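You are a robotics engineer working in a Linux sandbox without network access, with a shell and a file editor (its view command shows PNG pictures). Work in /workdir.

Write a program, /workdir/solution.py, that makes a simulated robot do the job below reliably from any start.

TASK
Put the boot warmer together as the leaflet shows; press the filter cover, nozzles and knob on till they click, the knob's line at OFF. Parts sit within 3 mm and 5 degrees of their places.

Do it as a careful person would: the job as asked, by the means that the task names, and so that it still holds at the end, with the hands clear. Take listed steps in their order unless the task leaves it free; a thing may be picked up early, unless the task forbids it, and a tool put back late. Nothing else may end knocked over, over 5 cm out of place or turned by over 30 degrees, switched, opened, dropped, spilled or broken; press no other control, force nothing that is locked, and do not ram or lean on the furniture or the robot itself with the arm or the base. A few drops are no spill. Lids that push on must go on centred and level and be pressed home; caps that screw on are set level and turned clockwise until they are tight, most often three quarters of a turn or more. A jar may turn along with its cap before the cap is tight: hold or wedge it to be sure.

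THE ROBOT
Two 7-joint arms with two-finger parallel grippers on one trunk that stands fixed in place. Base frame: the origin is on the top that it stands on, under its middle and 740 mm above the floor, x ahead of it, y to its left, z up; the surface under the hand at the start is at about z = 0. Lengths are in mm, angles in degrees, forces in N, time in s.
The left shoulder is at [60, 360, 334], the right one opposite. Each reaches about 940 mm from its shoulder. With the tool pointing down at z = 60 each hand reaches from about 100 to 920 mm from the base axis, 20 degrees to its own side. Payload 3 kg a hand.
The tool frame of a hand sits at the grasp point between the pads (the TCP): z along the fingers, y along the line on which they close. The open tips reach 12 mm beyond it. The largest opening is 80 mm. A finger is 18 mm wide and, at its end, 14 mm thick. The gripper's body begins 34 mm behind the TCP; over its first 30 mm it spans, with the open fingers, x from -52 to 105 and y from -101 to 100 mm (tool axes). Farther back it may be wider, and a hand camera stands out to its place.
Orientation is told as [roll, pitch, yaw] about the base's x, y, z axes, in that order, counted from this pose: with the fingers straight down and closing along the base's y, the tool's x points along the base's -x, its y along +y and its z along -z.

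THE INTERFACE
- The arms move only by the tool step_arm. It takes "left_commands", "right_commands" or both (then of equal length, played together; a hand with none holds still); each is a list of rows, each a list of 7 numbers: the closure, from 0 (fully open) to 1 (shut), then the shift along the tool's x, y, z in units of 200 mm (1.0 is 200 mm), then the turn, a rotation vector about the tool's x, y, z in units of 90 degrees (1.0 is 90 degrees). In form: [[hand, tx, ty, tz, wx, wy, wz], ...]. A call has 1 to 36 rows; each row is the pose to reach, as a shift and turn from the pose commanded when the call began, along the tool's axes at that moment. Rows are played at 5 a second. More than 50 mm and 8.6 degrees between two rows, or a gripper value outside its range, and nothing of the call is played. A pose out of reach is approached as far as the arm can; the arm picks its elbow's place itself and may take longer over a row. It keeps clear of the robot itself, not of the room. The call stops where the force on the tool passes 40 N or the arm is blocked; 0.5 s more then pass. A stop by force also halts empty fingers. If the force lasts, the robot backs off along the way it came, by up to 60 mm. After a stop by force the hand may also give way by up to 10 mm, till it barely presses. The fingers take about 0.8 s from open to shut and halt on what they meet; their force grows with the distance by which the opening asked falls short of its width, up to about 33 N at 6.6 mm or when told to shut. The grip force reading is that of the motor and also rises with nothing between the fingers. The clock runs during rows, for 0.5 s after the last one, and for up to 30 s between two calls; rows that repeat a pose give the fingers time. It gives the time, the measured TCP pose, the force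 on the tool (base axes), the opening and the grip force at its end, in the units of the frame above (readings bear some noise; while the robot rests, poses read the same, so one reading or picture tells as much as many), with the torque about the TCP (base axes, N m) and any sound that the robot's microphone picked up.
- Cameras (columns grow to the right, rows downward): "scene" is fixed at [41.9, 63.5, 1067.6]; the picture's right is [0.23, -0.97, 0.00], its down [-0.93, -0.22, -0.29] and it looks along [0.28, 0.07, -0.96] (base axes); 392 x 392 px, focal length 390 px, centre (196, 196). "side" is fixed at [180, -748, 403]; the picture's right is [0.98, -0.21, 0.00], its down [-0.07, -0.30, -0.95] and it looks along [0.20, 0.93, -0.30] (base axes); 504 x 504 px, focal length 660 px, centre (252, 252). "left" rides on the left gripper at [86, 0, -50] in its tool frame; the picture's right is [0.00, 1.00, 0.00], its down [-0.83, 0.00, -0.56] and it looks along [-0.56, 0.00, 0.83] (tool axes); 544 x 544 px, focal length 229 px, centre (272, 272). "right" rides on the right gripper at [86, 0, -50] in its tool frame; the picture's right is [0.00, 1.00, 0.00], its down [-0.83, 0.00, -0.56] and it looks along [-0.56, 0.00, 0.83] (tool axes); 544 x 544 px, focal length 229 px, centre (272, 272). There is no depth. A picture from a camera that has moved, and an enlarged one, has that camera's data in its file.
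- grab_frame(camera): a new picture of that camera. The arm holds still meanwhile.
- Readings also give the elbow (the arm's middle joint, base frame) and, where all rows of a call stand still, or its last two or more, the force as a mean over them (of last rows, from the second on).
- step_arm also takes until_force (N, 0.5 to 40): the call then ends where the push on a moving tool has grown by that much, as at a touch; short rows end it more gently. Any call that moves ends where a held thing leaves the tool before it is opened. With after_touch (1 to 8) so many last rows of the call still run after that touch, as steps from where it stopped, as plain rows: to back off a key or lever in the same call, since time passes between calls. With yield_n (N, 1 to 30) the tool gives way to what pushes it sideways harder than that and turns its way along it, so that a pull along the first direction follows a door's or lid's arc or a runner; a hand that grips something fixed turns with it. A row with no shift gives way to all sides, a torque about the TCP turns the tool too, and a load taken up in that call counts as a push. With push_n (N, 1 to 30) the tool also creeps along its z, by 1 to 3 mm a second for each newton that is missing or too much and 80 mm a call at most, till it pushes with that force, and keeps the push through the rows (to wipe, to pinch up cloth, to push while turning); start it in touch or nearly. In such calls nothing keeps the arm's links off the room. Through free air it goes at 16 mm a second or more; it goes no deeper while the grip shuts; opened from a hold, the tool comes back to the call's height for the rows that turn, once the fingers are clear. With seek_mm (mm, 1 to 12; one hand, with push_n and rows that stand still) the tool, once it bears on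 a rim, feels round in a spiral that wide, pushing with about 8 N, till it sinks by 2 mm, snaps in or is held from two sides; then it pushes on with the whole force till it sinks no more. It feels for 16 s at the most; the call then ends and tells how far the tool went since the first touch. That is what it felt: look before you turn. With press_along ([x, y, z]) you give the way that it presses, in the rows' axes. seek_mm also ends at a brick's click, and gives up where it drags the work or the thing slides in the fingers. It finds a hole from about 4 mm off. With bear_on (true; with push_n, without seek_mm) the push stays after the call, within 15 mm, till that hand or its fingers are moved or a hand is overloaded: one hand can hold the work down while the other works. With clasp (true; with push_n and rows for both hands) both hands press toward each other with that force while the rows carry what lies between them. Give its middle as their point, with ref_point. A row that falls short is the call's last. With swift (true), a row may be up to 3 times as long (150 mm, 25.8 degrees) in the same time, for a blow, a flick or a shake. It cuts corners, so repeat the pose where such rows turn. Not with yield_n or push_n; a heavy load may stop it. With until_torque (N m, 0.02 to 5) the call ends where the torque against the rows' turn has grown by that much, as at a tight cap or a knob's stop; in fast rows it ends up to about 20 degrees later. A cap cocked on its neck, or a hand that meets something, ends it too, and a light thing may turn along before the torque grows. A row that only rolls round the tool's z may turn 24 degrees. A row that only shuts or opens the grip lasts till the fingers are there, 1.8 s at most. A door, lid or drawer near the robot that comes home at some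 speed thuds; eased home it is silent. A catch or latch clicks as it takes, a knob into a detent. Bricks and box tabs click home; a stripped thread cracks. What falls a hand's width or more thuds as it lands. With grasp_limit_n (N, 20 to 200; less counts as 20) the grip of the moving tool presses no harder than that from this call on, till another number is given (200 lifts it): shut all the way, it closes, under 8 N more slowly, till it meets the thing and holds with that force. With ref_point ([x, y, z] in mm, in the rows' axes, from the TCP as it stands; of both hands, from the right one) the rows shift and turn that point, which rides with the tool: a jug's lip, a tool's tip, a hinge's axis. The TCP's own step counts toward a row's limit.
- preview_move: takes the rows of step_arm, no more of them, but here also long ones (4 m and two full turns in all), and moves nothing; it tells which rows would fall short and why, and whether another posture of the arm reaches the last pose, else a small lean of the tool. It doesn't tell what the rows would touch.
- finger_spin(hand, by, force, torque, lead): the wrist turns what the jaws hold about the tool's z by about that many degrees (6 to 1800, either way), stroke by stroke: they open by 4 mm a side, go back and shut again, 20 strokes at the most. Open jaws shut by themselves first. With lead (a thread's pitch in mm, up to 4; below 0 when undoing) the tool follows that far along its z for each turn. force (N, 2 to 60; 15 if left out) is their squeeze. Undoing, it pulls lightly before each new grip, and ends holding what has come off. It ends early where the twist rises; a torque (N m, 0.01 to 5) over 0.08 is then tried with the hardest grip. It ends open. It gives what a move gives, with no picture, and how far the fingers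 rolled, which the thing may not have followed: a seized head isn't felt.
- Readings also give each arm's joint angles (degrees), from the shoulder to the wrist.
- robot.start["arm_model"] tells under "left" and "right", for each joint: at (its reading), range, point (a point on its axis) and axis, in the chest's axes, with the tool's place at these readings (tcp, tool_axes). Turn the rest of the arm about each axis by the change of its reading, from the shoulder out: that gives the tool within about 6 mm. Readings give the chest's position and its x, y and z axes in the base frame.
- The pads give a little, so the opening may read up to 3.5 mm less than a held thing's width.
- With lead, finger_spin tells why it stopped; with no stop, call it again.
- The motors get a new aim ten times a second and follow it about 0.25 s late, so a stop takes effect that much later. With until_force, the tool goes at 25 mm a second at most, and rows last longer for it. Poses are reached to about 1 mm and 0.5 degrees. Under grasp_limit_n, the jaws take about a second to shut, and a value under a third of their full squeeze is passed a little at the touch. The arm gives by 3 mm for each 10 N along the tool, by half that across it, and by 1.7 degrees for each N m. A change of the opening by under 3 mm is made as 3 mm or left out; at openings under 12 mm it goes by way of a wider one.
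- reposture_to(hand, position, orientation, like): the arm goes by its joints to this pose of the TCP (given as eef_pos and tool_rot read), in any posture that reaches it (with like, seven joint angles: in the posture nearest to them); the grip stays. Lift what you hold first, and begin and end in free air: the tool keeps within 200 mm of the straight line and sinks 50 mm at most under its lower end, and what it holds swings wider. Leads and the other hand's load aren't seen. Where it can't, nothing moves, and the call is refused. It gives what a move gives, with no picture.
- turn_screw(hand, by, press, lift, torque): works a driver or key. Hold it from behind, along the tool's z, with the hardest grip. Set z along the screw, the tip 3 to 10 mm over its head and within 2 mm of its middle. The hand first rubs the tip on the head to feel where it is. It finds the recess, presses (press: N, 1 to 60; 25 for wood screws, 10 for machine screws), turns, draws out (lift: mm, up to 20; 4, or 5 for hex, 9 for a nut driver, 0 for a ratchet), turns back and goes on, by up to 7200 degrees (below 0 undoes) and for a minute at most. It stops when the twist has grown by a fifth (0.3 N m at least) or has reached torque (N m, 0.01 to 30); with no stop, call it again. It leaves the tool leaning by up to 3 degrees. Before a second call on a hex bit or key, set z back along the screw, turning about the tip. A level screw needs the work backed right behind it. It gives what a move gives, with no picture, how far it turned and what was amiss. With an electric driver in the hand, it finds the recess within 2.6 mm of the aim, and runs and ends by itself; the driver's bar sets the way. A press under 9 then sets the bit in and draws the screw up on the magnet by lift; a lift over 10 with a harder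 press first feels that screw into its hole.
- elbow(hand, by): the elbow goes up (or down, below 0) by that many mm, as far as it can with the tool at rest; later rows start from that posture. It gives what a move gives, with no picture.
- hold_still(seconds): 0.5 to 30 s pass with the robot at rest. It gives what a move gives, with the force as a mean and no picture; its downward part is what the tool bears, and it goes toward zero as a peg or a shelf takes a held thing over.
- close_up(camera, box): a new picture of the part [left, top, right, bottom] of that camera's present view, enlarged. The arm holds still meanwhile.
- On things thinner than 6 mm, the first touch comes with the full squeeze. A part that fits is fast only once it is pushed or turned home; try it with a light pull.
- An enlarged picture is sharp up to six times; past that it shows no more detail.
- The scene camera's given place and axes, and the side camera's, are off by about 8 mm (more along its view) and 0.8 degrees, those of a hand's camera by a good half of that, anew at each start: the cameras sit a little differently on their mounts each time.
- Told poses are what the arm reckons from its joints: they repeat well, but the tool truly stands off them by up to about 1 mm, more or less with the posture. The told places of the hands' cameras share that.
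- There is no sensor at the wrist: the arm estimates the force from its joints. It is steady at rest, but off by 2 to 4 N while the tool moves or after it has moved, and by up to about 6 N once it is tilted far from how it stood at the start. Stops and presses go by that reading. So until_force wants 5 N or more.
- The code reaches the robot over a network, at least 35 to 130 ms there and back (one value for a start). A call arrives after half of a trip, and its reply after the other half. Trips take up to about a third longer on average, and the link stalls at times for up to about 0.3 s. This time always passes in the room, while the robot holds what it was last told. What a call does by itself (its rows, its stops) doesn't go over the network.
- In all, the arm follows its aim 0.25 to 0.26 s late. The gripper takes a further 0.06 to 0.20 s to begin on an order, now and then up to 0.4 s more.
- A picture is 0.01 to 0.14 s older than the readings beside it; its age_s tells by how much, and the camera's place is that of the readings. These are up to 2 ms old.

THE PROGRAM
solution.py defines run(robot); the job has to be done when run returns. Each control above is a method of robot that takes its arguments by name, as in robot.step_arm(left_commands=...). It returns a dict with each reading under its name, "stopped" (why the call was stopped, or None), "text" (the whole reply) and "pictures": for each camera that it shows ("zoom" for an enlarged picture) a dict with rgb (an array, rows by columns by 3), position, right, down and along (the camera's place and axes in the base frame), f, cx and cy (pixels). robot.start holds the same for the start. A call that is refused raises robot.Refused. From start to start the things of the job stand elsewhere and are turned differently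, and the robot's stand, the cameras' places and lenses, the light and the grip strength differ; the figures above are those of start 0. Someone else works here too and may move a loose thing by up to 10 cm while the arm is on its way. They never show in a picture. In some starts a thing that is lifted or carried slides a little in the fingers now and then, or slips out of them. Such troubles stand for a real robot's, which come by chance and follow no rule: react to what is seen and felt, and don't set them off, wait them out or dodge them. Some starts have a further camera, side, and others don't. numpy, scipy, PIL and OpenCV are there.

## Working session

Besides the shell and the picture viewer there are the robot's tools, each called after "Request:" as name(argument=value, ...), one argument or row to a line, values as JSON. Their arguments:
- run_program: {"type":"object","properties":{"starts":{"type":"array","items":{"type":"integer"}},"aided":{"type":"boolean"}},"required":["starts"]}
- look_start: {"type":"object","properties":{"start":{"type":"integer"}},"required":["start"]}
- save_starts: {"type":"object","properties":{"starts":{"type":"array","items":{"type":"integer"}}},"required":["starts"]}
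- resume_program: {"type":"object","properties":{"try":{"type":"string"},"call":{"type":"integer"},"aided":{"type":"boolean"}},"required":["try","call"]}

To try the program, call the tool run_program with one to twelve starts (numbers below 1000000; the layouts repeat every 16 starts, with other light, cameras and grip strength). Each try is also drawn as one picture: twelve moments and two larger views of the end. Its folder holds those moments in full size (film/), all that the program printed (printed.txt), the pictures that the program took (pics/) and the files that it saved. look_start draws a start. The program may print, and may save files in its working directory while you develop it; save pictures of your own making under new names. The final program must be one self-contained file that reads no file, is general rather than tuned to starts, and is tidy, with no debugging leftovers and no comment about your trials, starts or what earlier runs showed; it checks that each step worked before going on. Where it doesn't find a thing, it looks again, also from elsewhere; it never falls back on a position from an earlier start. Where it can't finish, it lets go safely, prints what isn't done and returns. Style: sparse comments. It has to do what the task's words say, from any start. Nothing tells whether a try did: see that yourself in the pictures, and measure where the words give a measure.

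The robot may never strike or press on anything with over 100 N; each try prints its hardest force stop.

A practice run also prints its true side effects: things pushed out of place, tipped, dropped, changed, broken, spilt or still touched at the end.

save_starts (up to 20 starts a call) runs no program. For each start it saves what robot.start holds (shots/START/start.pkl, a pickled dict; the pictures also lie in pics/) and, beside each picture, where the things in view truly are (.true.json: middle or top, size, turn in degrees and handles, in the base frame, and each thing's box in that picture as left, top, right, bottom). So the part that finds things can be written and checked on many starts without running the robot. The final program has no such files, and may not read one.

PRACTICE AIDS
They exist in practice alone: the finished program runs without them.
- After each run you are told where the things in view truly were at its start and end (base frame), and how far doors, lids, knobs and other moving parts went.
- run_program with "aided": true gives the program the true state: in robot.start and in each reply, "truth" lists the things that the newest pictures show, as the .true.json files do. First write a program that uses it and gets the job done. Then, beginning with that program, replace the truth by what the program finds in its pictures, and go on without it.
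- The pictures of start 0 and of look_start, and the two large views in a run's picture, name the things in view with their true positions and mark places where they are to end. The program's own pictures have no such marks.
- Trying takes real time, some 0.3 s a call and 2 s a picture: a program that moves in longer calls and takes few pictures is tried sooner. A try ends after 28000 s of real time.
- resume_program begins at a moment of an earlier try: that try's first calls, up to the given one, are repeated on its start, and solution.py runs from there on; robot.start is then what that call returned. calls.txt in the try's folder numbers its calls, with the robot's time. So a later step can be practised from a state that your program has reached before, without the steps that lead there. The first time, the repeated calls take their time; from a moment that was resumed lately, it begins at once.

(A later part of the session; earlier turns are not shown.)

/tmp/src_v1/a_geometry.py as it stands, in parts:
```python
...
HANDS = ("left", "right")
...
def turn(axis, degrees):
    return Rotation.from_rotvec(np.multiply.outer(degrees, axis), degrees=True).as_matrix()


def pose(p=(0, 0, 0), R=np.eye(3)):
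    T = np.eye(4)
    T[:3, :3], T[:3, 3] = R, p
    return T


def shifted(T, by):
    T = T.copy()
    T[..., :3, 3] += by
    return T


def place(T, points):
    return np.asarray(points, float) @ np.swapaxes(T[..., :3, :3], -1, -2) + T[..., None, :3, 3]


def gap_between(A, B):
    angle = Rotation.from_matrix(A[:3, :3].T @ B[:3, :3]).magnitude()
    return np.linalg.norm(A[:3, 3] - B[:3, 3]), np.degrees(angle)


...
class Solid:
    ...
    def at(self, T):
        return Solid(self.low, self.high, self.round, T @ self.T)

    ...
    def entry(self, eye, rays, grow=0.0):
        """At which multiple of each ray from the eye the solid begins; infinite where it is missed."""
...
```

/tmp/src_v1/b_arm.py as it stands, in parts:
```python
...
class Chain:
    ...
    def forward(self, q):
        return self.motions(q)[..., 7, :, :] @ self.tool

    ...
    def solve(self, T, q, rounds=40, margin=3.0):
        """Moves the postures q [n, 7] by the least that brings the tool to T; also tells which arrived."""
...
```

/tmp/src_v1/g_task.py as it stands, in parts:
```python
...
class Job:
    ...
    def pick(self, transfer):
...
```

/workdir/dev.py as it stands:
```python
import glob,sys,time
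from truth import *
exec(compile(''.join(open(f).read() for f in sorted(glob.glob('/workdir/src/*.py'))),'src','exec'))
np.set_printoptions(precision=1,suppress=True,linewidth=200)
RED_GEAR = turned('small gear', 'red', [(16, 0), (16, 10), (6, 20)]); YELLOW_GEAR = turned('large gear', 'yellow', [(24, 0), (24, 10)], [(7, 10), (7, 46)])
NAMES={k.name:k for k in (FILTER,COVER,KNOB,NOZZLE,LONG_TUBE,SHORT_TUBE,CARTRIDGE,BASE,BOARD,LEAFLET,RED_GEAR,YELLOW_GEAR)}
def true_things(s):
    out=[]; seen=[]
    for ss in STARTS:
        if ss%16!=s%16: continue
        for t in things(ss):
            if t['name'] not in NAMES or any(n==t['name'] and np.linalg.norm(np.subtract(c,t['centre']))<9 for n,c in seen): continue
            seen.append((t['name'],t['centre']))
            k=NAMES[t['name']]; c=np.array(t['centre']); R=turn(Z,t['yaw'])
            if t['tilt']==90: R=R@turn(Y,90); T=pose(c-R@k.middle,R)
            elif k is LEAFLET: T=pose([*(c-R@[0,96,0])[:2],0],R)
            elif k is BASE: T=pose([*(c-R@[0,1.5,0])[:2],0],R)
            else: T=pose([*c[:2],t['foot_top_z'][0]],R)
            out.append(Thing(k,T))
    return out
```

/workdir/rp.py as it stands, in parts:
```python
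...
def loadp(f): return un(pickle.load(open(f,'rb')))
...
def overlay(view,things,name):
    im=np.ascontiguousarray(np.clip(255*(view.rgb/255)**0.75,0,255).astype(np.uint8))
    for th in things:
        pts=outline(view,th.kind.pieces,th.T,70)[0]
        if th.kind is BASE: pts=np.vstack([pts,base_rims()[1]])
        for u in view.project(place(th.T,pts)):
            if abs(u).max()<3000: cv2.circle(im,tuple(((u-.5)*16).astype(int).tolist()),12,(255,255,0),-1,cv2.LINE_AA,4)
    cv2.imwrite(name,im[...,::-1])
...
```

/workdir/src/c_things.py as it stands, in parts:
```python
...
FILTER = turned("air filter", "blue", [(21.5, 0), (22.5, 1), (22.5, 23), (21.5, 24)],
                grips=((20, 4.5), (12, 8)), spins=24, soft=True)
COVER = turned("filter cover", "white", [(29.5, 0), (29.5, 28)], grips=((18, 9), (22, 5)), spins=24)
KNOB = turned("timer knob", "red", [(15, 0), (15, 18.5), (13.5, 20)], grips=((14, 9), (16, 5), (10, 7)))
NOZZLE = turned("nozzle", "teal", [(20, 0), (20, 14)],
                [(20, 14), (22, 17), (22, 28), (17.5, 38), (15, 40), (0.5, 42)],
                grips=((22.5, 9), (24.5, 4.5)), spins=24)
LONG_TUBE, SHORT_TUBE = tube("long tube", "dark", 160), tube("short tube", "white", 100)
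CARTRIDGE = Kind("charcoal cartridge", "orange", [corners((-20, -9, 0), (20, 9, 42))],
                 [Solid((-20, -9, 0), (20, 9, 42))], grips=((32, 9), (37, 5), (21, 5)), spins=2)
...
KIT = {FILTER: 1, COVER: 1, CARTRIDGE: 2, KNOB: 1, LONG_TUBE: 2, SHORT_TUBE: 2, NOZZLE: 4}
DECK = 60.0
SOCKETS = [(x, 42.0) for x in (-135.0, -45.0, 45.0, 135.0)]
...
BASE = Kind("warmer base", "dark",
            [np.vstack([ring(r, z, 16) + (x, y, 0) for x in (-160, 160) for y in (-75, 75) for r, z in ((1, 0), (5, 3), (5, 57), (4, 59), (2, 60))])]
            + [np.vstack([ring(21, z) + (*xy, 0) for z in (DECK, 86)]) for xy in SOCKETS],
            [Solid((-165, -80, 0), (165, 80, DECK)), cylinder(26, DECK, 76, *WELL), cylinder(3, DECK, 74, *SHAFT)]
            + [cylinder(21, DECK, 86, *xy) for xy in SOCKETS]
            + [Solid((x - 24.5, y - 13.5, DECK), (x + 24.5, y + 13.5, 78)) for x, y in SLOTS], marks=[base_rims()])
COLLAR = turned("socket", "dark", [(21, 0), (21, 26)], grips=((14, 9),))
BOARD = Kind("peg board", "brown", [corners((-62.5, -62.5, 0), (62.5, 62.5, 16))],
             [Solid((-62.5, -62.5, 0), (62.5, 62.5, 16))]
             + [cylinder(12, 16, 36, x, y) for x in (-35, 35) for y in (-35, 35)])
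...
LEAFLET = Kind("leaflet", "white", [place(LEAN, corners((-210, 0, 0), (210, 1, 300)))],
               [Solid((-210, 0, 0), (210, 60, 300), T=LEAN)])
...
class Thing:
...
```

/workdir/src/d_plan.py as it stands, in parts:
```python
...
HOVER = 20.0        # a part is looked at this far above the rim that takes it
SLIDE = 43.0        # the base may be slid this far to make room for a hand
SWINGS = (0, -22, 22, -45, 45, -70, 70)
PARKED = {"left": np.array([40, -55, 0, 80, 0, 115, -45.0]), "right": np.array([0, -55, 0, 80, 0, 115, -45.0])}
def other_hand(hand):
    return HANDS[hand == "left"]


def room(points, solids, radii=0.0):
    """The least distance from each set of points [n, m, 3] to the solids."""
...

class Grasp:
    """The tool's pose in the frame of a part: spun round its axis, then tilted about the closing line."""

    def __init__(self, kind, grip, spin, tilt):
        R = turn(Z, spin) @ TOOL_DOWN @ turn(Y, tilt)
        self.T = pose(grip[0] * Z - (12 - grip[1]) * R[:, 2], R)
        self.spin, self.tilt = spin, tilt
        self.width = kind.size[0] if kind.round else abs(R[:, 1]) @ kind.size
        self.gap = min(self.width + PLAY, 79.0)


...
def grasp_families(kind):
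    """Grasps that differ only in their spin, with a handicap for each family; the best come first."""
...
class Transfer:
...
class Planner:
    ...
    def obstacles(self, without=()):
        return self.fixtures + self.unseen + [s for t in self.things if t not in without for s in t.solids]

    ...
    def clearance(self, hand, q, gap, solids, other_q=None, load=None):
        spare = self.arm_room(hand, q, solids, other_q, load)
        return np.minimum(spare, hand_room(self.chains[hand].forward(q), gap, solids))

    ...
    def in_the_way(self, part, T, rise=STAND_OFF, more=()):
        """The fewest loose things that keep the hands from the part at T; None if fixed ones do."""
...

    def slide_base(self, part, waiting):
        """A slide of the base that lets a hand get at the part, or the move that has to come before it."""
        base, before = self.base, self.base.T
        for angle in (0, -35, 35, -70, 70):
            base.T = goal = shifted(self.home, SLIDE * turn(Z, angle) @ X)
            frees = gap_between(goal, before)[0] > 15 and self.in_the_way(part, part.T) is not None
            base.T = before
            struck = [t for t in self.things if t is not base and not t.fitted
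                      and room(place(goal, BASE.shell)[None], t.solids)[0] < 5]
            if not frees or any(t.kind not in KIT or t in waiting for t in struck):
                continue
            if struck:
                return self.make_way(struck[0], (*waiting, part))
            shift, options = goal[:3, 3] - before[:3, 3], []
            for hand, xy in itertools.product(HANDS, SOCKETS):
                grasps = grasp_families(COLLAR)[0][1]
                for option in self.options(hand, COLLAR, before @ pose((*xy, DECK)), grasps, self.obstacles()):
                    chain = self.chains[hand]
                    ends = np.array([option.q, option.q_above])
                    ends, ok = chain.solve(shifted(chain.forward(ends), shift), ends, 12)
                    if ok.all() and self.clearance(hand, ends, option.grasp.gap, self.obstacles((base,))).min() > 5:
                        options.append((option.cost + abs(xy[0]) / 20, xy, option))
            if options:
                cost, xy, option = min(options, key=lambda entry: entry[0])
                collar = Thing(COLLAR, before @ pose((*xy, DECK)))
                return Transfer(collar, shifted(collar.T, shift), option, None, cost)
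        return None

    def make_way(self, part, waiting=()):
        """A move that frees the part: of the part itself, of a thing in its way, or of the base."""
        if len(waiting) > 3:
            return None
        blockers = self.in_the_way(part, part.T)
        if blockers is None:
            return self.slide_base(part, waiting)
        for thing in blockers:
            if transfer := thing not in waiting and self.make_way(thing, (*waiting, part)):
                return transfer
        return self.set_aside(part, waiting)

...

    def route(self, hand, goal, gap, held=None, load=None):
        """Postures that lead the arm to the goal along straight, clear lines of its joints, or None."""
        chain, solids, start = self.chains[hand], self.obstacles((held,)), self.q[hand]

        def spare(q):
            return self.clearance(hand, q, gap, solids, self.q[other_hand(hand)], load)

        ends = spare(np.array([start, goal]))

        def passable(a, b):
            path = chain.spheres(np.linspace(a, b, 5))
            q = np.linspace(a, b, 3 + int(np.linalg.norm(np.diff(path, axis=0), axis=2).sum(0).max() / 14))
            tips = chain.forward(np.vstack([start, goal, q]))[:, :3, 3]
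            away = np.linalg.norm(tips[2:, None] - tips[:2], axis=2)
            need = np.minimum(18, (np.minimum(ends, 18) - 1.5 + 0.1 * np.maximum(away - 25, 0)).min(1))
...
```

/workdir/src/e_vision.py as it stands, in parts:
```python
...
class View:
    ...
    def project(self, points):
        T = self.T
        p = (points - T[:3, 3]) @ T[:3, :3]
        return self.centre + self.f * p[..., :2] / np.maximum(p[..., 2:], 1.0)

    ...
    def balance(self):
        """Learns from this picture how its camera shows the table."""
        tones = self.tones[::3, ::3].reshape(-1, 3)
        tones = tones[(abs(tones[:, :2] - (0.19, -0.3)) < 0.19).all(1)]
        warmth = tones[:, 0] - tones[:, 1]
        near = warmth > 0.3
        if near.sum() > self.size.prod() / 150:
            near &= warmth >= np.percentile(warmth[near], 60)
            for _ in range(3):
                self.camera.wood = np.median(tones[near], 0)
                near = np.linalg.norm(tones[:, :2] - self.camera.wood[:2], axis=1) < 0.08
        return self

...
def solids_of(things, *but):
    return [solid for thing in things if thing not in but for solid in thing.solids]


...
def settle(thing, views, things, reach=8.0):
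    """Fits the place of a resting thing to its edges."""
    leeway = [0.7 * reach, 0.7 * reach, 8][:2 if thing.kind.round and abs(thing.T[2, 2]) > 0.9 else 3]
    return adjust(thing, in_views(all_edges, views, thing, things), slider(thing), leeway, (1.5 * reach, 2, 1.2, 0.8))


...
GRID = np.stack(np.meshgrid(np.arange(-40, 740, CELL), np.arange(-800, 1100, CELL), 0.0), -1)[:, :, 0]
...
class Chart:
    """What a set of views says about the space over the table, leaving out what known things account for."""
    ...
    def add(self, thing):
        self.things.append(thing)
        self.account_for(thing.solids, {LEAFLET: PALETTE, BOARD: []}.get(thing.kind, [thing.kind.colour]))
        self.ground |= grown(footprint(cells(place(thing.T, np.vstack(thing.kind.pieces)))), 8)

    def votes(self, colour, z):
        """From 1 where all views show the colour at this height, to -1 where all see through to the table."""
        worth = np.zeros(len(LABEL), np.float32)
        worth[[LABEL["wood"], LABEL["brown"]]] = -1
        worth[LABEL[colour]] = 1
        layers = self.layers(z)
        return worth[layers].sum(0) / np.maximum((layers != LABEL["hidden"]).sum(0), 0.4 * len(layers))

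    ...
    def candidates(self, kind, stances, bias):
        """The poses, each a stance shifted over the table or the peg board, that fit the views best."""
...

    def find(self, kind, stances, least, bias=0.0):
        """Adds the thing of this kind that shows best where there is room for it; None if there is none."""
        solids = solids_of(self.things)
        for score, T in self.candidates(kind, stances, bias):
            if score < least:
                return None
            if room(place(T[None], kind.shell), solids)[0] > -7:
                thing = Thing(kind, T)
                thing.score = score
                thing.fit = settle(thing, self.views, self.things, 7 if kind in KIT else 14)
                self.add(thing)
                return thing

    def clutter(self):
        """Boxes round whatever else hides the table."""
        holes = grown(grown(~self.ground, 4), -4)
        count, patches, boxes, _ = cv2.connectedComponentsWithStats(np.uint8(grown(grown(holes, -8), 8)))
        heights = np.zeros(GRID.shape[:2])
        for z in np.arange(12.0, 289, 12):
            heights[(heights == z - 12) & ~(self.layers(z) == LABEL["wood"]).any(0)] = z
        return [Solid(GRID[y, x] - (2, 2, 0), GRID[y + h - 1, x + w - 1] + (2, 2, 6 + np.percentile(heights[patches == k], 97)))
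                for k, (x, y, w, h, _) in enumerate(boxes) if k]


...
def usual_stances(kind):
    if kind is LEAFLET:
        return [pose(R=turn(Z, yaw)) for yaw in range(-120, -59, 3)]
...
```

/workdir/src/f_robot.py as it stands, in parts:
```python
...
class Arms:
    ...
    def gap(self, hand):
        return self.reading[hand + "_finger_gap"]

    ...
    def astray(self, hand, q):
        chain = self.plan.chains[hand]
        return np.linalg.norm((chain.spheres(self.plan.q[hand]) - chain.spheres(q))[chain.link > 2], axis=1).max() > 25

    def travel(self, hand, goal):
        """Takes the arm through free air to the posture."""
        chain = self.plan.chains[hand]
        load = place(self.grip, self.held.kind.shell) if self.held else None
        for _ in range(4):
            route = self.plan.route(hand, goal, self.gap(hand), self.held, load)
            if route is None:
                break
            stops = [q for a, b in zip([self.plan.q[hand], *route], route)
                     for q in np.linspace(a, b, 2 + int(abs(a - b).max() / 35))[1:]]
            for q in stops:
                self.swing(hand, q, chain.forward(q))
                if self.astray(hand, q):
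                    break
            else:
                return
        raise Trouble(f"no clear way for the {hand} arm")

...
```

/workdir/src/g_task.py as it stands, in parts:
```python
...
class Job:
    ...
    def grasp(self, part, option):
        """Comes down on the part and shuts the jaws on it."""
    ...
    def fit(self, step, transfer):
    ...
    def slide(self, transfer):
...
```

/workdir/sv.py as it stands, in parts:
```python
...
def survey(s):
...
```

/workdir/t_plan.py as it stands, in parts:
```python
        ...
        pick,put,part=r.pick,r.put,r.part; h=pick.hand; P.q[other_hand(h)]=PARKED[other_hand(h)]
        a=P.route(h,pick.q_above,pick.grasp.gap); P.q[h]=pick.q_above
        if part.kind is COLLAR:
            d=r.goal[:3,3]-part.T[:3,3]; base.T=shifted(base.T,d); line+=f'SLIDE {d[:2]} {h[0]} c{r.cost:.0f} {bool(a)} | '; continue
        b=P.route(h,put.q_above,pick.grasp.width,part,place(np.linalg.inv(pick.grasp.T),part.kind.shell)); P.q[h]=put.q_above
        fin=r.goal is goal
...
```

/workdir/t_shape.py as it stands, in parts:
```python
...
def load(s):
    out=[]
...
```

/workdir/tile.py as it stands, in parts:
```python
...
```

View /tmp/a.png

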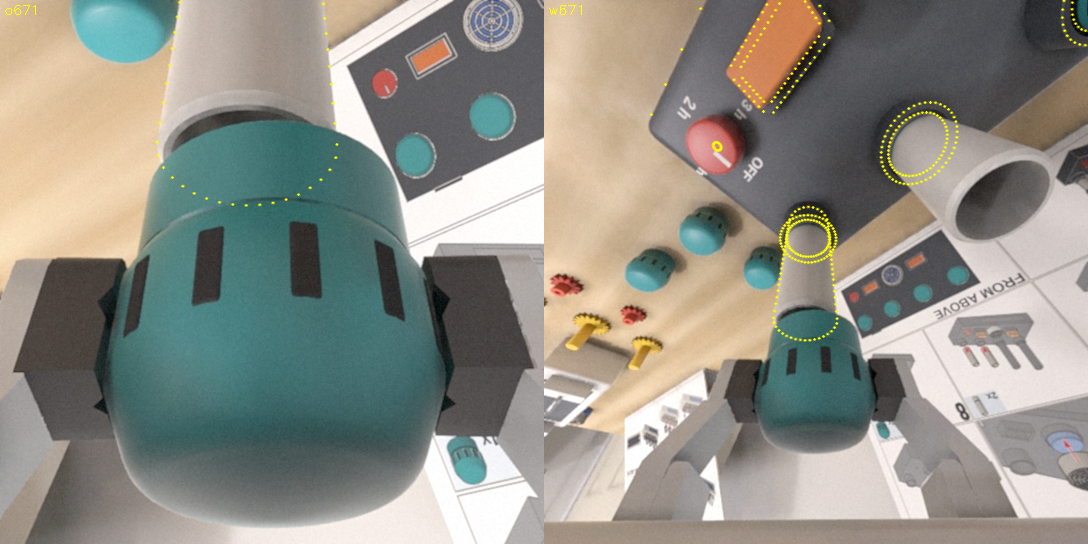

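```bash
cd /workdir && export OMP_NUM_THREADS=1 && (python3 t_plan.py 0 1 2 3 4 5 6 7 > /tmp/plan_a.txt 2>&1 &) ; cd /workdir && export OMP_NUM_THREADS=1 && timeout 570 python3 t_plan.py 8 9 10 11 12 13 14 15 > /tmp/plan_b.txt 2>&1; cat /tmp/plan_a.txt /tmp/plan_b.txt | cut -c1-520; grep -n "socket" -A12 runs/028_start5/debug.txt | cut -c1-200 | head -30
```

```text
== 0: filt r0 c13 | cove r0 c6 | cart r0 c11 | cart r0 c14 | knob l15 c16 | tube l0 c3 | tube l45 c9 | tube r0 c2 | tube l0 c2 | nozz l0 c3 | nozz l0 c3 | nozz r0 c6 | nozz r0 c5 |  43
== 1: filt l15 c9 | cove l15 c7 | cart r0 c11 | tube ASIDE[272. 324.][140. 115.] r15 c5 | tube ASIDE[205. 487.][580. 455.] l45 c11 | tube ASIDE[379. 412.][ 260. -285.] l15 c4 | cart l52.5 c35 | knob l0 c8 | tube l0 c1 | tube r15 c6 | tube l0 c4 | tube l0 c1 | nozz l0 c3 | nozz r0 c4 | nozz r0 c3 | nozz r0 c8 |  57
== 2: filt r30 c12 | cove r0 c8 | cart l30 c16 | tube ASIDE[277. 420.][140. 155.] r-15 c7 | cart l45 c16 | knob l0 c8 | tube l0 c2 | tube ASIDE[184. 357.][180. 535.] l52.5 c26 | tube r15 c5 | tube l15 c7 | tube l30 c9 | nozz l0 c3 | nozz l0 c3 | nozz r0 c4 | nozz l15 c7 |  55
== 3: filt r15 c11 | cove r0 c7 | cart r0 c10 | tube ASIDE[342. 489.][580. 452.] l15 c4 | cart l60 c23 | knob l0 c13 | tube r0 c3 | tube l60 c19 | tube l0 c3 | tube r0 c6 | nozz r0 c3 | nozz r0 c3 | nozz l0 c4 | nozz l0 c5 |  35
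== 4: filt r0 c14 | cove r0 c5 | cart l30 c14 | tube ASIDE[352. 582.][ 140. -107.] l0 c2 | cart l30 c14 | knob r0 c10 | tube l0 c2 | tube l60 c18 | tube r0 c10 | tube r30 c9 | nozz r0 c3 | nozz l0 c4 | nozz r0 c7 | nozz r-15 c7 |  69
== 5: cart ASIDE[483. 369.][ 400. -149.] l0 c13 | SLIDE [43.  0.] l c7 True | filt ASIDE[186. 305.][180.  -9.] r-30 c20 | filt r0 c7 | cove r0 c5 | cart r0 c5 | cart l45 c20 | knob r0 c8 | tube l30 c9 | tube l60 c20 | tube l0 c3 | tube r30 c8 | nozz r0 c3 | nozz l0 c4 | nozz l0 c3 | nozz l0 c4 |  63
== 6: filt l30 c15 | cove r-15 c13 | cart l30 c13 | cart l30 c16 | knob r0 c6 | tube l0 c1 | tube l45 c12 | tube l15 c3 | tube l0 c2 | nozz r0 c4 | nozz r0 c3 | nozz l15 c10 | nozz l30 c10 |  56
== 8: filt r15 c11 NOROUTE(True, False) | cove r0 c4 | cart l0 c10 | tube ASIDE[233. 189.][ 560. -236.] r0 c2 | cart r-15 c20 | knob l0 c6 | tube l0 c2 | tube r0 c3 | tube l30 c7 | tube r-15 c7 | nozz r0 c3 | nozz l0 c4 | nozz l0 c3 | nozz r0 c8 |  45
== 9: SLIDE [43.  0.] r c8 True | filt r30 c21 | cove r-15 c11 | cart l15 c11 | cart l-15 c15 | knob r0 c7 | tube l0 c1 | tube l45 c10 | tube l30 c7 | tube l75 c20 | nozz l0 c4 | nozz l15 c6 | nozz r-15 c8 | nozz l45 c13 |  59
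== 10: tube ASIDE[478. 373.][580. 655.] l0 c2 | SLIDE [43.  0.] r c8 True | filt ASIDE[207. 335.][120. 135.] r-30 c24 | filt r15 c11 | cove r0 c5 | cart l45 c23 | tube ASIDE[162. 541.][200. 215.] l45 c10 | tube ASIDE[125. 469.][200. -85.] l60 c20 | tube ASIDE[206. 617.][580. -85.] l15 c5 | cart l45 c17 | knob r0 c8 | tube l0 c2 | tube r15 c5 | tube r0 c2 | tube l0 c2 | nozz l0 c3 | nozz r0 c4 | nozz l0 c10 | nozz l0 c12 |  91
== 11: tube ASIDE[485. 182.][ 580. -129.] r0 c1 | tube ASIDE[485. 380.][620. 551.] l0 c2 | SLIDE [43.  0.] l c7 True | filt r-15 c16 | cove r0 c5 | cart r0 c10 | cart l60 c46 | knob l0 c8 | tube l0 c1 | tube l15 c3 | tube l0 c3 | tube l0 c2 | nozz l0 c3 | nozz l0 c3 | nozz l0 c3 | nozz l15 c6 |  37
== 12: filt r30 c15 | cove l0 c7 | cart r-15 c16 | cart l45 c22 | knob l0 c6 | tube r0 c2 | tube r-15 c8 | tube l0 c4 | tube l45 c15 | nozz l0 c3 | nozz l0 c4 | nozz r0 c6 | nozz r0 c4 |  55
== 13: filt r15 c11 | cove l0 c7 | cart l22.5 c24 | SLIDE [43.  0.] l c7 True | tube ASIDE[192. 251.][ 520. -225.] r0 c3 | charcoal cartridge FAIL[203. 347.  21.] | knob l0 c6 | tube l0 c1 | tube r0 c1 | tube l15 c4 | tube r90 c30 | nozz l0 c4 | nozz l0 c3 | nozz r0 c4 | nozz r-15 c8 |  72
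== 14: filt r0 c7 | cove r0 c5 | cart r0 c6 | cart r15 c13 | knob r0 c7 | tube l0 c1 | tube r-15 c8 | tube l30 c6 | tube r45 c15 | nozz r0 c3 | nozz l0 c4 | nozz l0 c3 | nozz r0 c7 |  39
== 15: filt r0 c15 | cove r0 c5 | cart r0 c12 | cart l-15 c20 | knob l0 c5 | tube r0 c2 | tube r-15 c7 | tube l0 c4 | tube l30 c9 | nozz l0 c3 | nozz l0 c3 | nozz l0 c3 | nozz r0 c4 |  38
21:== #79 air filter socket [402.4 186.   73. ] ASIDE [445.4 186.   60. ] left tilt 0 z 17 cost 7 4 s
22-  #80 t118.7 step l  [ 400.6 -141.2   89.8] F [-0.6 -1.2 -1. ] gap 56.6 0.1   
23-  #83 t123.1 step l  [402.8 185.6 132. ] F [ 0.  -1.7  0.8] gap 56.6 0.1   
24-    @84 settle_base warmer base -> [361.3 233.7   0. ] by [-0.5  1.4  0. ] [0.  0.  0.2] [0.58, 324.0]
25-  #85 t124.0 step l  [401.5 187.5 122.3] F [ 0.6 -1.4  0.2] gap 56.6 0.0   
26-  #86 t126.6 step l {'until_force': 10} [402.8 187.7  76.6] F [ 0.5 -0.8  0.9] gap 56.6 0.0   
27-  #87 t128.2 step l  [403.1 187.5  76.6] F [ 0.4 -0.5  1.1] gap 41.7 28.7   
28-  #88 t129.6 step l {'until_force': 25} [407.8 187.5  76.3] F [ 4.6 -1.5  0.1] gap 41.4 28.4 touch  
29-  #89 t131.4 step l  [407.8 187.5  76.2] F [ 0.1 -1.1  0.2] gap 55.4 0.1   
30-  #90 t132.8 step l  [406.2 187.9 132.1] F [ 0.5 -1.7 -1.1] gap 55.4 0.2   
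31-    @91 settle_base warmer base -> [364.7 232.1   0. ] by [-1.3 -1.6 -0. ] [0.  0.  1.1] [0.67, 360.0]
32:== #91 air filter socket [406.3 186.7  73. ] ASIDE [446.4 186.9  60. ] left tilt 0 z 17 cost 7 4 s
33-  #92 t137.9 step l  [406.3 187.8 132. ] F [ 0.4 -1.7 -1. ] gap 55.4 0.0   
34-  #94 t139.9 step l  [406.1 186.4 132.1] F [ 0.9 -0.8 -0.4] gap 55.4 0.0   
35-    @95 settle_base warmer base -> [364.9 232.2   0. ] by [0.2 0.1 0. ] [0. 0. 0.] [0.63, 352.0]
36-  #96 t140.8 step l  [405.7 186.9 121.5] F [ 2.6 -1.   1. ] gap 55.4 0.0   
37-  #97 t143.4 step l {'until_force': 10} [407.1 186.6  77.6] F [ 1.1 -1.2  0.4] gap 55.4 0.2   
38-  #98 t144.8 step l  [407.2 186.6  77.6] F [ 1.2 -1.3  0.3] gap 41.7 28.9   
39-  #99 t146.3 step l {'until_force': 25} [414.8 186.9  77.2] F [ 5.5 -0.9  0.6] gap 41.4 28.9 touch  
40-  #100 t148.1 step l  [414.8 186.8  77.1] F [ 0.8 -1.1  0.6] gap 56.6 0.1   
41-  #101 t149.5 step l  [413.  186.8 132.8] F [ 0.  -0.6  0.5] gap 56.6 0.1   
42-    @102 settle_base warmer base -> [370.6 230.4   0. ] by [-1.9 -2.1  0. ] [0.  0.  1.9] [0.66, 359.0]
43:== #102 air filter socket [413.7 186.5  73. ] ASIDE [447.9 188.3  60. ] left tilt 0 z 17 cost 7 4 s
44-  #103 t154.8 step l  [413.  186.8 132.5] F [-0.1 -0.6  0.4] gap 56.6 0.0   
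45-  #105 t156.8 step l  [414.4 186.7 131.2] F [-0.4 -1.3  0.4] gap 56.6 0.1   
46-    @106 settle_base warmer base -> [370.3 230.9   0. ] by [-0.3  0.4  0. ] [0. 0. 0.] [0.63, 345.0]
47-  #107 t157.7 step l  [412.9 186.7 122.6] F [ 0.7 -0.8  0.8] gap 56.6 0.0   
48-  #108 t160.3 step l {'until_force': 10} [413.  186.8  76.5] F [-0.2 -1.3 -0.3] gap 56.6 0.0   
49-  #109 t161.9 step l  [414.  186.6  76.8] F [ 2.2 -3.5  0.6] gap 41.7 29.5   
50-  #110 t164.4 step l {'until_force': 25} [435.4 188.3  75.5] F [ 5.6 -1.6  0.3] gap 41.2 27.9 touch  
```

```bash
cd /workdir && export OMP_NUM_THREADS=1 && tail -1 /tmp/plan_a.txt | cut -c1-400; ls runs/028_start1/stock* | head -3; cat > /tmp/t2.py <<'E'
import sys; sys.path.insert(0,'/workdir')
from rp import *
import glob
f=sorted(glob.glob('/workdir/runs/028_start1/stock*'))[0]
views,things=loadp(f)
P=Planner(load(0)); chart=Chart(views,P.fixtures); base=things[0]; chart.add(base)
bias = -np.maximum(np.linalg.norm(GRID - base.T[:3, 3], axis=-1) - 350, 0) / 700
chart.find(LEAFLET, usual_stances(LEAFLET), 0.05, bias); chart.find(BOARD, usual_stances(BOARD), 0.4, bias)
for kind in (NOZZLE, FILTER, CARTRIDGE, KNOB, LONG_TUBE, COVER, SHORT_TUBE):
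    for _ in range(KIT[kind]):
        if kind is SHORT_TUBE:
            for sc,T in chart.candidates(kind,usual_stances(kind),bias)[:6]: print('   ',round(sc,2),Thing(kind,T).middle,T[2,2].round())
        t=chart.find(kind,usual_stances(kind),0.3,bias); print(kind.name,t and (t.middle,round(t.score,2),np.round(t.fit,2).tolist()))
t=Thing(SHORT_TUBE,pose((205,487,0)))
fs=[]
for i,v in enumerate(views):
    u=v.project(t.middle)
    if (u>20).all() and (u<524).all():
        overlay(v,[t],f'/tmp/e{i}.png'); im=cv2.imread(f'/tmp/e{i}.png'); x,y=np.clip(u.astype(int)-70,0,404); cv2.imwrite(f'/tmp/e{i}.png',im[y:y+140,x:x+140]); fs.append(f'/tmp/e{i}.png')
print(' '.join(fs))
E
python3 /tmp/t2.py; python3 tile.py /tmp/a.png 4 280 /tmp/e?.png
```

```text
== 7: filt r0 c9 | cove l0 c6 | cart r15 c18 | cart r15 c20 | knob ASIDE[68. 57.][140. 115.] r37.5 c20 | knob r0 c7 | tube r0 c1 | tube ASIDE[329. 459.][ 480. -265.] r90 c25 | tube r0 c1 | tube l0 c4 | tube r45 c15 | nozz l0 c4 | nozz r0 c5 | nozz l15 c7 | nozz r15 c8 |  70
runs/028_start1/stock047.pkl
runs/028_start1/stock174.pkl
runs/028_start1/stock220.pkl
nozzle (array([ 489.3, -208.9,   21. ]), np.float64(1.0), [0.93, 403.0])
nozzle (array([ 375.8, -192.9,   21. ]), np.float64(1.0), [0.94, 438.0])
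nozzle (array([ 454.4, -124.3,   21. ]), np.float64(1.0), [0.92, 378.0])
nozzle (array([ 324.8, -111.9,   21. ]), np.float64(1.0), [0.88, 383.0])
air filter (array([118. , -73.4,  12. ]), np.float64(0.98), [0.89, 384.0])
charcoal cartridge (array([182.2, 136.6,  21. ]), np.float64(0.94), [0.73, 392.0])
charcoal cartridge (array([197. , 388.6,  21. ]), np.float64(0.78), [0.6, 361.0])
timer knob (array([ 247.3, -146.4,   10. ]), np.float64(0.98), [0.81, 262.0])
long tube (array([271.2, 324. ,  80. ]), np.float64(0.92), [0.54, 1452.0])
long tube (array([480.3, 304.4,  80. ]), np.float64(0.91), [0.66, 1725.0])
filter cover (array([224.1, -59. ,  14. ]), np.float64(0.93), [0.7, 471.0])
    0.9 [376. 412.  66.] 1.0
    0.39 [376. 432.  32.] 0.0
    0.38 [376. 432.  32.] 0.0
    0.34 [372. 436.  32.] 0.0
    0.34 [380. 432.  32.] 0.0
    0.28 [380. 424.  32.] 0.0
short tube (array([377.3, 411.2,  66. ]), np.float64(0.9), [0.63, 1302.0])
    0.28 [208. 488.  50.] 1.0
    0.27 [648. 320.  50.] 1.0
    0.26 [ 652. -100.   50.] 1.0
    0.24 [668. -88.  16.] 0.0
    0.24 [668. -88.  16.] 0.0
    0.22 [664. 312.  16.] 0.0
short tube None
/tmp/e0.png /tmp/e1.png /tmp/e2.png /tmp/e3.png /tmp/e6.png
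```

View /tmp/a.png

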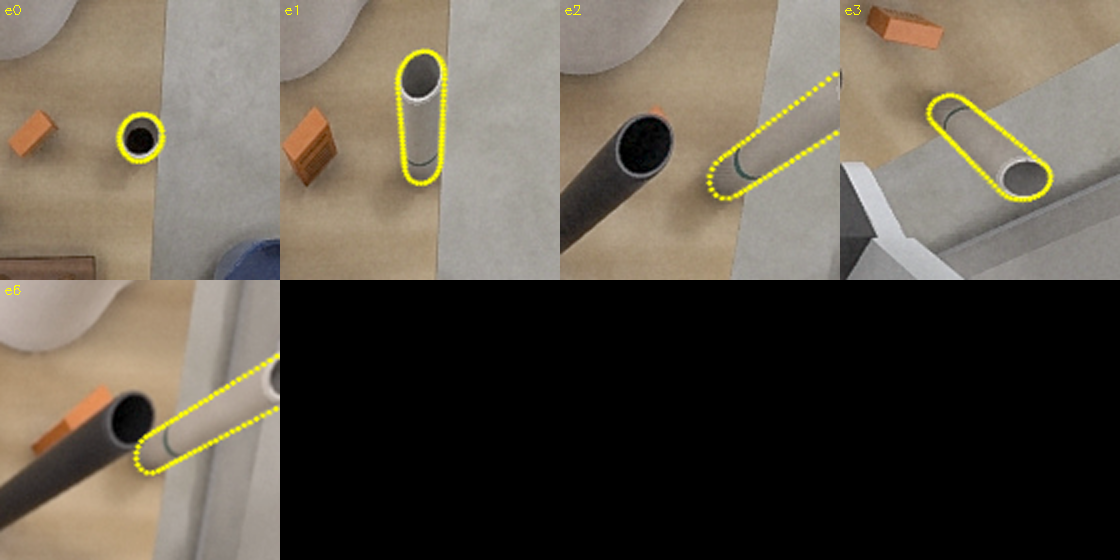

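```bash
cd /workdir && export OMP_NUM_THREADS=1 && cat sv.py t_det.py
```

```text
from dev import *
import pickle
FILES={int(f.split('start')[1].split('/')[0]):f for f in sorted(glob.glob('/workdir/runs/02[012]_start*/survey.pkl'))}
class FakeRobot:
    Refused=RuntimeError
def as_things(truth):
    out=[]
    for t in truth:
        if t['name'] not in NAMES: continue
        k=NAMES[t['name']]; c=np.array(t['centre'],float); R=turn(Z,t['yaw'])
        if t['tilt']==90: R=R@turn(Y,90); T=pose(c-R@k.middle,R)
        elif k is LEAFLET: T=pose([*(c-R@[0,96,0])[:2],0],R)
        elif k is BASE: T=pose([*(c-R@[0,1.5,0])[:2],0],R)
        else: T=pose([*c[:2],t['foot_top_z'][0]],R)
        if not any(o.kind is k and np.linalg.norm(o.T[:3,3]-T[:3,3])<6 for o in out): out.append(Thing(k,T))
    return out
def survey(s):
    D=pickle.load(open(FILES[s],'rb')); A=Arms.__new__(Arms); A.plan=Planner(D['start']); A.reading=dict(D['start'])
    A.cameras={h:Camera(D['mounts'][h]) for h in HANDS}; A.cameras['scene']=Camera(); V={'scene':[],'calib':[],'survey':[]}
    for l in D['log']:
        A.plan.q=l['q']; h=l['hand']
        if h in HANDS: A.tool=lambda _: l['tool']; A.gap=lambda _: l['gap']
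        T=l['told']; pic=dict(rgb=l['rgb'],position=T[:3,3],right=T[:3,0],down=T[:3,1],along=T[:3,2],f=l['f'],cx=l['centre'][0],cy=l['centre'][1])
        v=View(pic,A.cameras[h],*A.screens(h)); v.name=h; v.u8=l['rgb']
        if l['tag']!='calib': v.balance()
        V[l['tag']].append(v)
    return A,V,as_things(D['truth'])
def sheet(ims,cols,out='/tmp/a.png',size=None):
    ims=[cv2.resize(np.ascontiguousarray(i),(size,size),interpolation=cv2.INTER_AREA) if size else i for i in ims]
    while len(ims)%cols: ims.append(np.zeros_like(ims[0]))
    cv2.imwrite(out,np.vstack([np.hstack(ims[i:i+cols]) for i in range(0,len(ims),cols)])[...,::-1])

PAINT=np.array([(210,180,140),(139,69,19),(255,255,255),(40,40,60),(255,140,0),(255,0,0),(0,0,255),(0,190,190),(230,230,0),(255,0,255)],np.uint8)
from sv import *
def yaw(T): return np.degrees(np.arctan2(T[1,0],T[0,0])) if T[2,2]>.9 else np.degrees(np.arctan2(T[1,2],T[0,2]))
for s in map(int,sys.argv[1:]):
    A,V,TH=survey(s); t0=time.time(); BT,E=pickle.load(open(f'/tmp/cal{s}.pkl','rb'))
    for h in HANDS: A.cameras[h].error=E[h]
    base=Thing(BASE,BT); C=Chart(V['survey'],A.plan.fixtures); C.add(base); line=f'{s}: '
    bias=-np.maximum(np.linalg.norm(GRID-BT[:3,3],axis=-1)-350,0)/700
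    for kind,n in [(LEAFLET,1),(BOARD,1),(NOZZLE,4),(FILTER,1),(CARTRIDGE,2),(KNOB,1),(LONG_TUBE,2),(COVER,1),(SHORT_TUBE,2)]:
        line+=kind.name[:4]+' '
        for i in range(n):
            t=C.find(kind,usual_stances(kind),0.05,bias)
            if t is None: line+='- '; break
            c=[x for x in TH if x.kind is kind]; tt=min(c,key=lambda x:np.linalg.norm(x.middle-t.middle)) if c else t
            d=np.linalg.norm(tt.middle-t.middle); per=90 if kind is BOARD else 180; dy=(yaw(t.T)-yaw(tt.T)+per/2)%per-per/2 if not(kind.round and t.upright) else 0
            if i==n-1 or d>3.5: line+='%.2f'%(t.score)+(' [%.1f,%.0f]'%(d,dy) if d>3.5 or 80>abs(dy)>5 else '')+' '
        line+='(%.2f) '%max([sc for sc,T in C.candidates(kind,usual_stances(kind),bias) if room(place(T[None],kind.shell),solids_of(C.things))[0]>-7]+[-1])
    cl=C.clutter()
    print(line,len(cl),'t%.0f'%(time.time()-t0),flush=True)
    im=np.zeros(GRID.shape,np.uint8); im[C.table]=70; im[C.ground&C.table]=(0,120,0); im[C.wood]=(210,180,140)
    for b in cl: cv2.rectangle(im,tuple(cells(b.low).astype(int).tolist()),tuple(cells(b.high).astype(int).tolist()),(255,0,0)); cv2.putText(im,'%d'%b.high[2],tuple(cells(b.low).astype(int).tolist()),0,.35,(0,0,255))
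    cv2.imwrite(f'/tmp/c{s}.png',im[20:430,:,::-1])
```

```bash
cd /workdir && export OMP_NUM_THREADS=1 && cat > t_det3.py <<'E'
from sv import *
for s in map(int,sys.argv[1:]):
    A,V,TH=survey(s); t0=time.time(); BT,E=pickle.load(open(f'/tmp/cal{s}.pkl','rb'))
    for h in HANDS: A.cameras[h].error=E[h]
    base=Thing(BASE,BT); C=Chart(V['survey'],A.plan.fixtures); C.add(base); line=f'{s}: '
    bias=-np.maximum(np.linalg.norm(GRID-BT[:3,3],axis=-1)-350,0)/700
    for kind,n in [(LEAFLET,1),(BOARD,1),(NOZZLE,4),(FILTER,1),(CARTRIDGE,2),(KNOB,1),(LONG_TUBE,2),(COVER,1),(SHORT_TUBE,2)]:
        line+=kind.name[:4]+' '; worst=(9,9)
        for i in range(n):
            t=C.find(kind,usual_stances(kind),0.05,bias)
            if t is None: line+='- '; break
            c=[x for x in TH if x.kind is kind]; tt=min(c,key=lambda x:np.linalg.norm(x.middle-t.middle)) if c else t
            d=np.linalg.norm(tt.middle-t.middle)
            if d>5 and kind in KIT: line+='[%.0f]'%d
            worst=min(worst,(t.score,t.fit[0]),key=sum)
        line+='%.0f+%.0f '%(100*worst[0],100*worst[1])
        if kind in KIT:
            g=[(sc,T) for sc,T in C.candidates(kind,usual_stances(kind),bias) if room(place(T[None],kind.shell),solids_of(C.things))[0]>-7 and sc>0.1][:6]
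            g=[(sc,settle(Thing(kind,T),C.views,C.things,7)[0]) for sc,T in g]
            if g: line+='(%.0f+%.0f) '%tuple(100*np.array(max(g,key=sum)))
    print(line,flush=True)
E
ls /tmp/cal*.pkl | wc -l; (python3 t_det3.py 1 2 3 4 5 6 7 8 > /tmp/d_a.txt 2>&1 &); python3 t_det3.py 9 10 11 12 13 14 15 16 > /tmp/d_b.txt 2>&1; sleep 15; cat /tmp/d_a.txt /tmp/d_b.txt
```

```text
16
1: leaf 28+66 peg  82+78 nozz 100+88 air  98+91 char 74+61 time 97+79 (78+49) long 83+55 filt 92+64 (13+31) shor [923]22+11 (19+44) 
2: leaf 30+69 peg  93+84 nozz 95+96 air  100+100 char 90+75 time 99+91 (80+55) long 75+57 filt 89+83 (14+30) shor 60+77 (21+34) 
3: leaf 30+65 peg  95+85 nozz 95+90 air  99+92 char 56+60 time 94+85 (75+53) long 77+52 filt 94+70 (22+37) shor 42+47 (23+40) 
4: leaf 44+63 peg  110+76 nozz 100+89 air  99+99 char 87+76 time 99+85 (77+45) long 67+64 filt 91+87 (17+28) shor 71+63 (13+41) 
5: leaf 31+69 peg  102+82 nozz 100+91 air  94+90 char 85+66 time 95+75 (75+55) long 78+54 filt 95+79 shor 67+54 
6: leaf 30+66 peg  88+90 nozz 100+90 air  92+84 char 99+73 time 97+78 (83+56) long 83+58 filt 91+70 (19+21) shor 60+59 (20+41) 
7: leaf 32+68 peg  71+74 nozz 97+85 air  99+86 char 69+67 time 94+59 (75+44) long 89+62 (12+39) filt 93+68 (21+21) shor 76+58 
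8: leaf 34+66 peg  91+81 nozz 96+84 air  96+77 char 75+56 time 99+75 (73+52) long 82+40 filt 97+63 shor 41+40 
9: leaf 27+68 peg  92+85 nozz 100+91 air  99+94 char 78+75 time 99+80 (79+53) long 82+56 filt 97+83 (56+32) shor 81+55 (13+46) 
10: leaf 31+62 peg  96+85 nozz 100+81 air  99+83 char 87+70 time 95+70 (75+44) long 80+53 (12+9) filt 96+68 (15+25) shor 62+52 (18+38) 
11: leaf 32+71 peg  85+78 nozz 92+95 air  100+92 char 85+75 time 99+80 (84+47) long 67+62 (14+10) filt 88+82 (24+27) shor 90+60 
12: leaf 43+57 peg  78+79 nozz 99+81 air  99+87 char 80+67 time 97+73 (82+44) long 81+65 (13+24) filt 93+67 (26+26) shor 54+45 (22+33) 
13: leaf 28+62 peg  103+76 nozz 99+82 air  98+76 char 81+59 time 97+74 (81+45) long 80+46 filt 97+65 (53+31) shor 57+36 (23+25) 
14: leaf 37+61 peg  95+83 nozz 99+90 air  99+98 char 97+64 time 96+79 (79+50) long 73+57 filt 93+74 (14+29) shor 36+49 (14+33) 
15: leaf 29+68 peg  101+78 nozz 93+92 air  83+85 char 65+70 time 99+90 (72+47) long 74+65 (11+28) filt 91+69 (17+23) shor 29+66 (15+49) 
16: leaf 32+60 peg  104+75 nozz 100+84 air  100+86 char 94+67 time 90+75 (73+47) long 71+48 (11+25) filt 94+73 (20+28) shor 75+47 (26+28) 
```

```bash
cd /workdir && cp -r src /tmp/src_ctx4 && python3 - <<'E'
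import re
def sub(path, a, b):
    s=open(path).read(); assert s.count(a)==1, (path, a, s.count(a)); open(path,'w').write(s.replace(a,b))
# ---- vision: find with merit and confirmation
s=open('src/e_vision.py').read()
i=s.index('    def find(self, kind, stances, least'); j=s.index('    def clutter(self)')
s=s[:i]+'''    def find(self, kind, stances, least, bias=0.0, confirm=lambda thing, merit: True):
        """Adds the confirmed thing of this kind whose colour and edges show best; None if there is none."""
        solids, found = solids_of(self.things), []
        for score, T in self.candidates(kind, stances, bias):
            thing = Thing(kind, T)
            known = any(np.linalg.norm(thing.middle - t.middle) < kind.size.min() and thing.upright == t.upright for _, t in found)
            if score > least and len(found) < 5 and not known and room(place(T[None], kind.shell), solids)[0] > -7:
                found.append((score + settle(thing, self.views, self.things, 7 if kind in KIT else 14)[0], thing))
                least = max(least, score - 0.35)
        for merit, thing in sorted(found, key=lambda entry: -entry[0]):
            if confirm(thing, merit):
                self.add(thing)
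                return thing
        return None

'''+s[j:]
s=s.replace("0.4 * len(layers))","min(3, len(layers)))").replace("for _ in range(3):\n                    cell =","for _ in range(5):\n                    cell =")
open('src/e_vision.py','w').write(s)

# ---- planner: slide with its turn, routes from any posture
s=open('src/d_plan.py').read()
i=s.index('    def slide_base(self'); j=s.index('    def make_way(self')
s=s[:i]+'''    def collar_grasp(self, collar, shift):
        """The best way to hold a socket's collar all the way along the shift, or None."""
        options = []
        for hand, chain in self.chains.items():
            for option in self.options(hand, COLLAR, collar.T, grasp_families(COLLAR)[0][1], self.obstacles()):
                ends = np.array([option.q, option.q_above])
                ends, ok = chain.solve(shifted(chain.forward(ends), shift), ends, 12)
                if ok.all() and self.clearance(hand, ends, option.grasp.gap, self.obstacles((self.base,))).min() > 5:
                    options.append(option)
        return min(options, key=lambda option: option.cost, default=None)

    def slide_base(self, part, waiting):
        """A slide of the base that lets a hand get at the part, or the move that has to come before it."""
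        base, before, slides = self.base, self.base.T, []
        for xy, angle, length in itertools.product(SOCKETS, (0, -30, 30, -60, 60), (15, 30, 45, 60)):
            collar, shift = Thing(COLLAR, before @ pose((*xy, DECK))), length * turn(Z, angle) @ X
            goal = dragged(before, collar.T[:3, 3], shift)
            struck = [t for t in self.things if t is not base and not t.fitted
                      and room(place(goal, BASE.shell)[None], t.solids)[0] < 8]
            distance, angle = gap_between(goal, self.home)
            if distance < SLIDE and angle < SLIDE_TURN and all(t.kind in KIT and t not in waiting for t in struck):
                gain = BASE.solids[0].at(goal).distance(part.middle) - base.solids[0].distance(part.middle)
                slides.append((gain - 10 * len(struck), collar, shift, goal, struck))
        for gain, collar, shift, goal, struck in sorted(slides, key=lambda slide: -slide[0])[:10]:
            base.T = goal
            frees = self.in_the_way(part, part.T) is not None
            base.T = before
            if frees and struck:
                if transfer := self.make_way(struck[0], (*waiting, part)):
                    return transfer
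            elif frees and (option := self.collar_grasp(collar, shift)):
                return Transfer(collar, shifted(collar.T, shift), option, None, option.cost)
        return None

'''+s[j:]
s=s.replace('''SLIDE = 43.0        # the base may be slid this far to make room for a hand
''','''SLIDE, SLIDE_TURN = 40.0, 15.0      # the base may be slid and turned this far to make room for a hand
''')
s=s.replace('''class Grasp:
''','''def dragged(T, handle, shift):
    """Where the base comes to lie when a point of it is drawn along: its friction lets it turn as it slides."""
    step, gyration = shift * (1, 1, 0) / 6, 99.0 ** 2
    for count in range(6):
        lever = (handle + count * step - T[:3, 3]) * (1, 1, 0)
        move = (gyration * step + lever * (lever @ step)) / (gyration + lever @ lever)
        T = pose(T[:3, 3] + move, turn(Z, np.degrees(np.cross(lever, move)[2] / gyration)) @ T[:3, :3])
    return T


class Grasp:
''')
s=s.replace('''    def route(self, hand, goal, gap, held=None, load=None):
        """Postures that lead the arm to the goal along straight, clear lines of its joints, or None."""
        chain, solids, start = self.chains[hand], self.obstacles((held,)), self.q[hand]

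        def spare(q):
            return self.clearance(hand, q, gap, solids, self.q[other_hand(hand)], load)
''','''    def route(self, hand, start, goal, other_q, gap, held=None, grip=None):
        """Postures that lead the arm to the goal along straight, clear lines of its joints, or None."""
        chain, solids = self.chains[hand], self.obstacles((held,))
        load = place(grip, held.kind.shell) if held else None

        def spare(q):
            return self.clearance(hand, q, gap, solids, other_q, load)
''')
open('src/d_plan.py','w').write(s)
sub('src/f_robot.py','''        chain = self.plan.chains[hand]
        load = place(self.grip, self.held.kind.shell) if self.held else None
        for _ in range(4):
            route = self.plan.route(hand, goal, self.gap(hand), self.held, load)
''','''        chain, now = self.plan.chains[hand], self.plan.q
        for _ in range(4):
            route = self.plan.route(hand, now[hand], goal, now[other_hand(hand)], self.gap(hand), self.held, self.grip)
''')
sub('src/f_robot.py','zip([self.plan.q[hand], *route], route)','zip([now[hand], *route], route)')
s=open('t_plan.py').read()
s=s.replace("P.route(h,pick.q_above,pick.grasp.gap)","P.route(h,P.q[h],pick.q_above,PARKED[other_hand(h)],pick.grasp.gap)")
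s=s.replace("P.route(h,put.q_above,pick.grasp.width,part,place(np.linalg.inv(pick.grasp.T),part.kind.shell))","P.route(h,P.q[h],put.q_above,PARKED[other_hand(h)],pick.grasp.width,part,np.linalg.inv(pick.grasp.T))")
s=s.replace("base.T=shifted(base.T,d); line+=f'SLIDE {d[:2]}","b0=base.T; base.T=dragged(base.T,part.T[:3,3],d)\n            for t in P.things:\n                if t.fitted: t.T=base.T@np.linalg.inv(b0)@t.T\n            line+=f'SLIDE {d[:2]} {np.round(gap_between(base.T,P.home))}")
open('t_plan.py','w').write(s)
E
export OMP_NUM_THREADS=1; (python3 t_plan.py 5 9 10 > /tmp/plan_a.txt 2>&1 &) ; timeout 570 python3 t_plan.py 11 13 8 > /tmp/plan_b.txt 2>&1; sleep 30; cat /tmp/plan_a.txt /tmp/plan_b.txt | cut -c1-560
```

```text
== 5: cart ASIDE[483. 369.][ 400. -149.] l0 c13 | SLIDE [ 39.  -22.5] [34. 11.] r c6 True | filt ASIDE[186. 305.][180.  -9.] r-30 c25 | filt r0 c8 | cove r0 c6 | cart r0 c5 | cart l45 c20 | knob r0 c10 | tube l30 c9 | tube l60 c20 | tube l0 c2 | tube r-15 c7 | nozz r0 c3 | nozz l0 c4 | nozz r0 c4 | nozz l15 c6 |  61
== 9: SLIDE [45.  0.] [40.  8.] l c7 True | filt r22.5 c21 | cove r-15 c13 | cart l15 c10 | cart l-15 c16 | knob r0 c7 | tube l0 c1 | tube l45 c10 | tube l30 c7 | tube l75 c20 | nozz l0 c4 | nozz r0 c6 | nozz l15 c6 | nozz l30 c9 |  67
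== 11: tube ASIDE[485. 182.][ 580. -129.] r0 c1 | SLIDE [ 39.  -22.5] [34. 11.] r c5 True | filt r-15 c15 | cove r0 c6 | cart r0 c10 | tube ASIDE[329. 491.][600. 551.] l15 c5 | cart l30 c14 | knob l0 c7 | tube l0 c1 | tube l0 c1 | tube l0 c3 | tube l15 c7 | nozz l0 c3 | nozz l0 c3 | nozz r0 c4 | nozz r0 c4 |  41
== 13: filt r15 c11 | cove l0 c7 | cart l22.5 c24 | SLIDE [ 39.  -22.5] [34. 11.] l c5 True | tube ASIDE[192. 251.][ 520. -225.] r0 c3 | cart ASIDE[203. 347.][160.  75.] r-30 c20 | cart r0 c7 | knob l0 c6 | tube l0 c1 | tube r0 c1 | tube l15 c4 | tube r90 c32 | nozz l0 c4 | nozz l0 c3 | nozz r0 c4 | nozz r-15 c12 |  40
== 8: filt r15 c11 NOROUTE(True, False) | cove r0 c4 | cart l0 c10 | tube ASIDE[233. 189.][ 560. -236.] r0 c2 | cart r-15 c20 | knob l0 c6 | tube l0 c2 | tube r0 c3 | tube l30 c7 | tube r-15 c7 | nozz r0 c3 | nozz l0 c4 | nozz l0 c3 | nozz r0 c8 |  54
```

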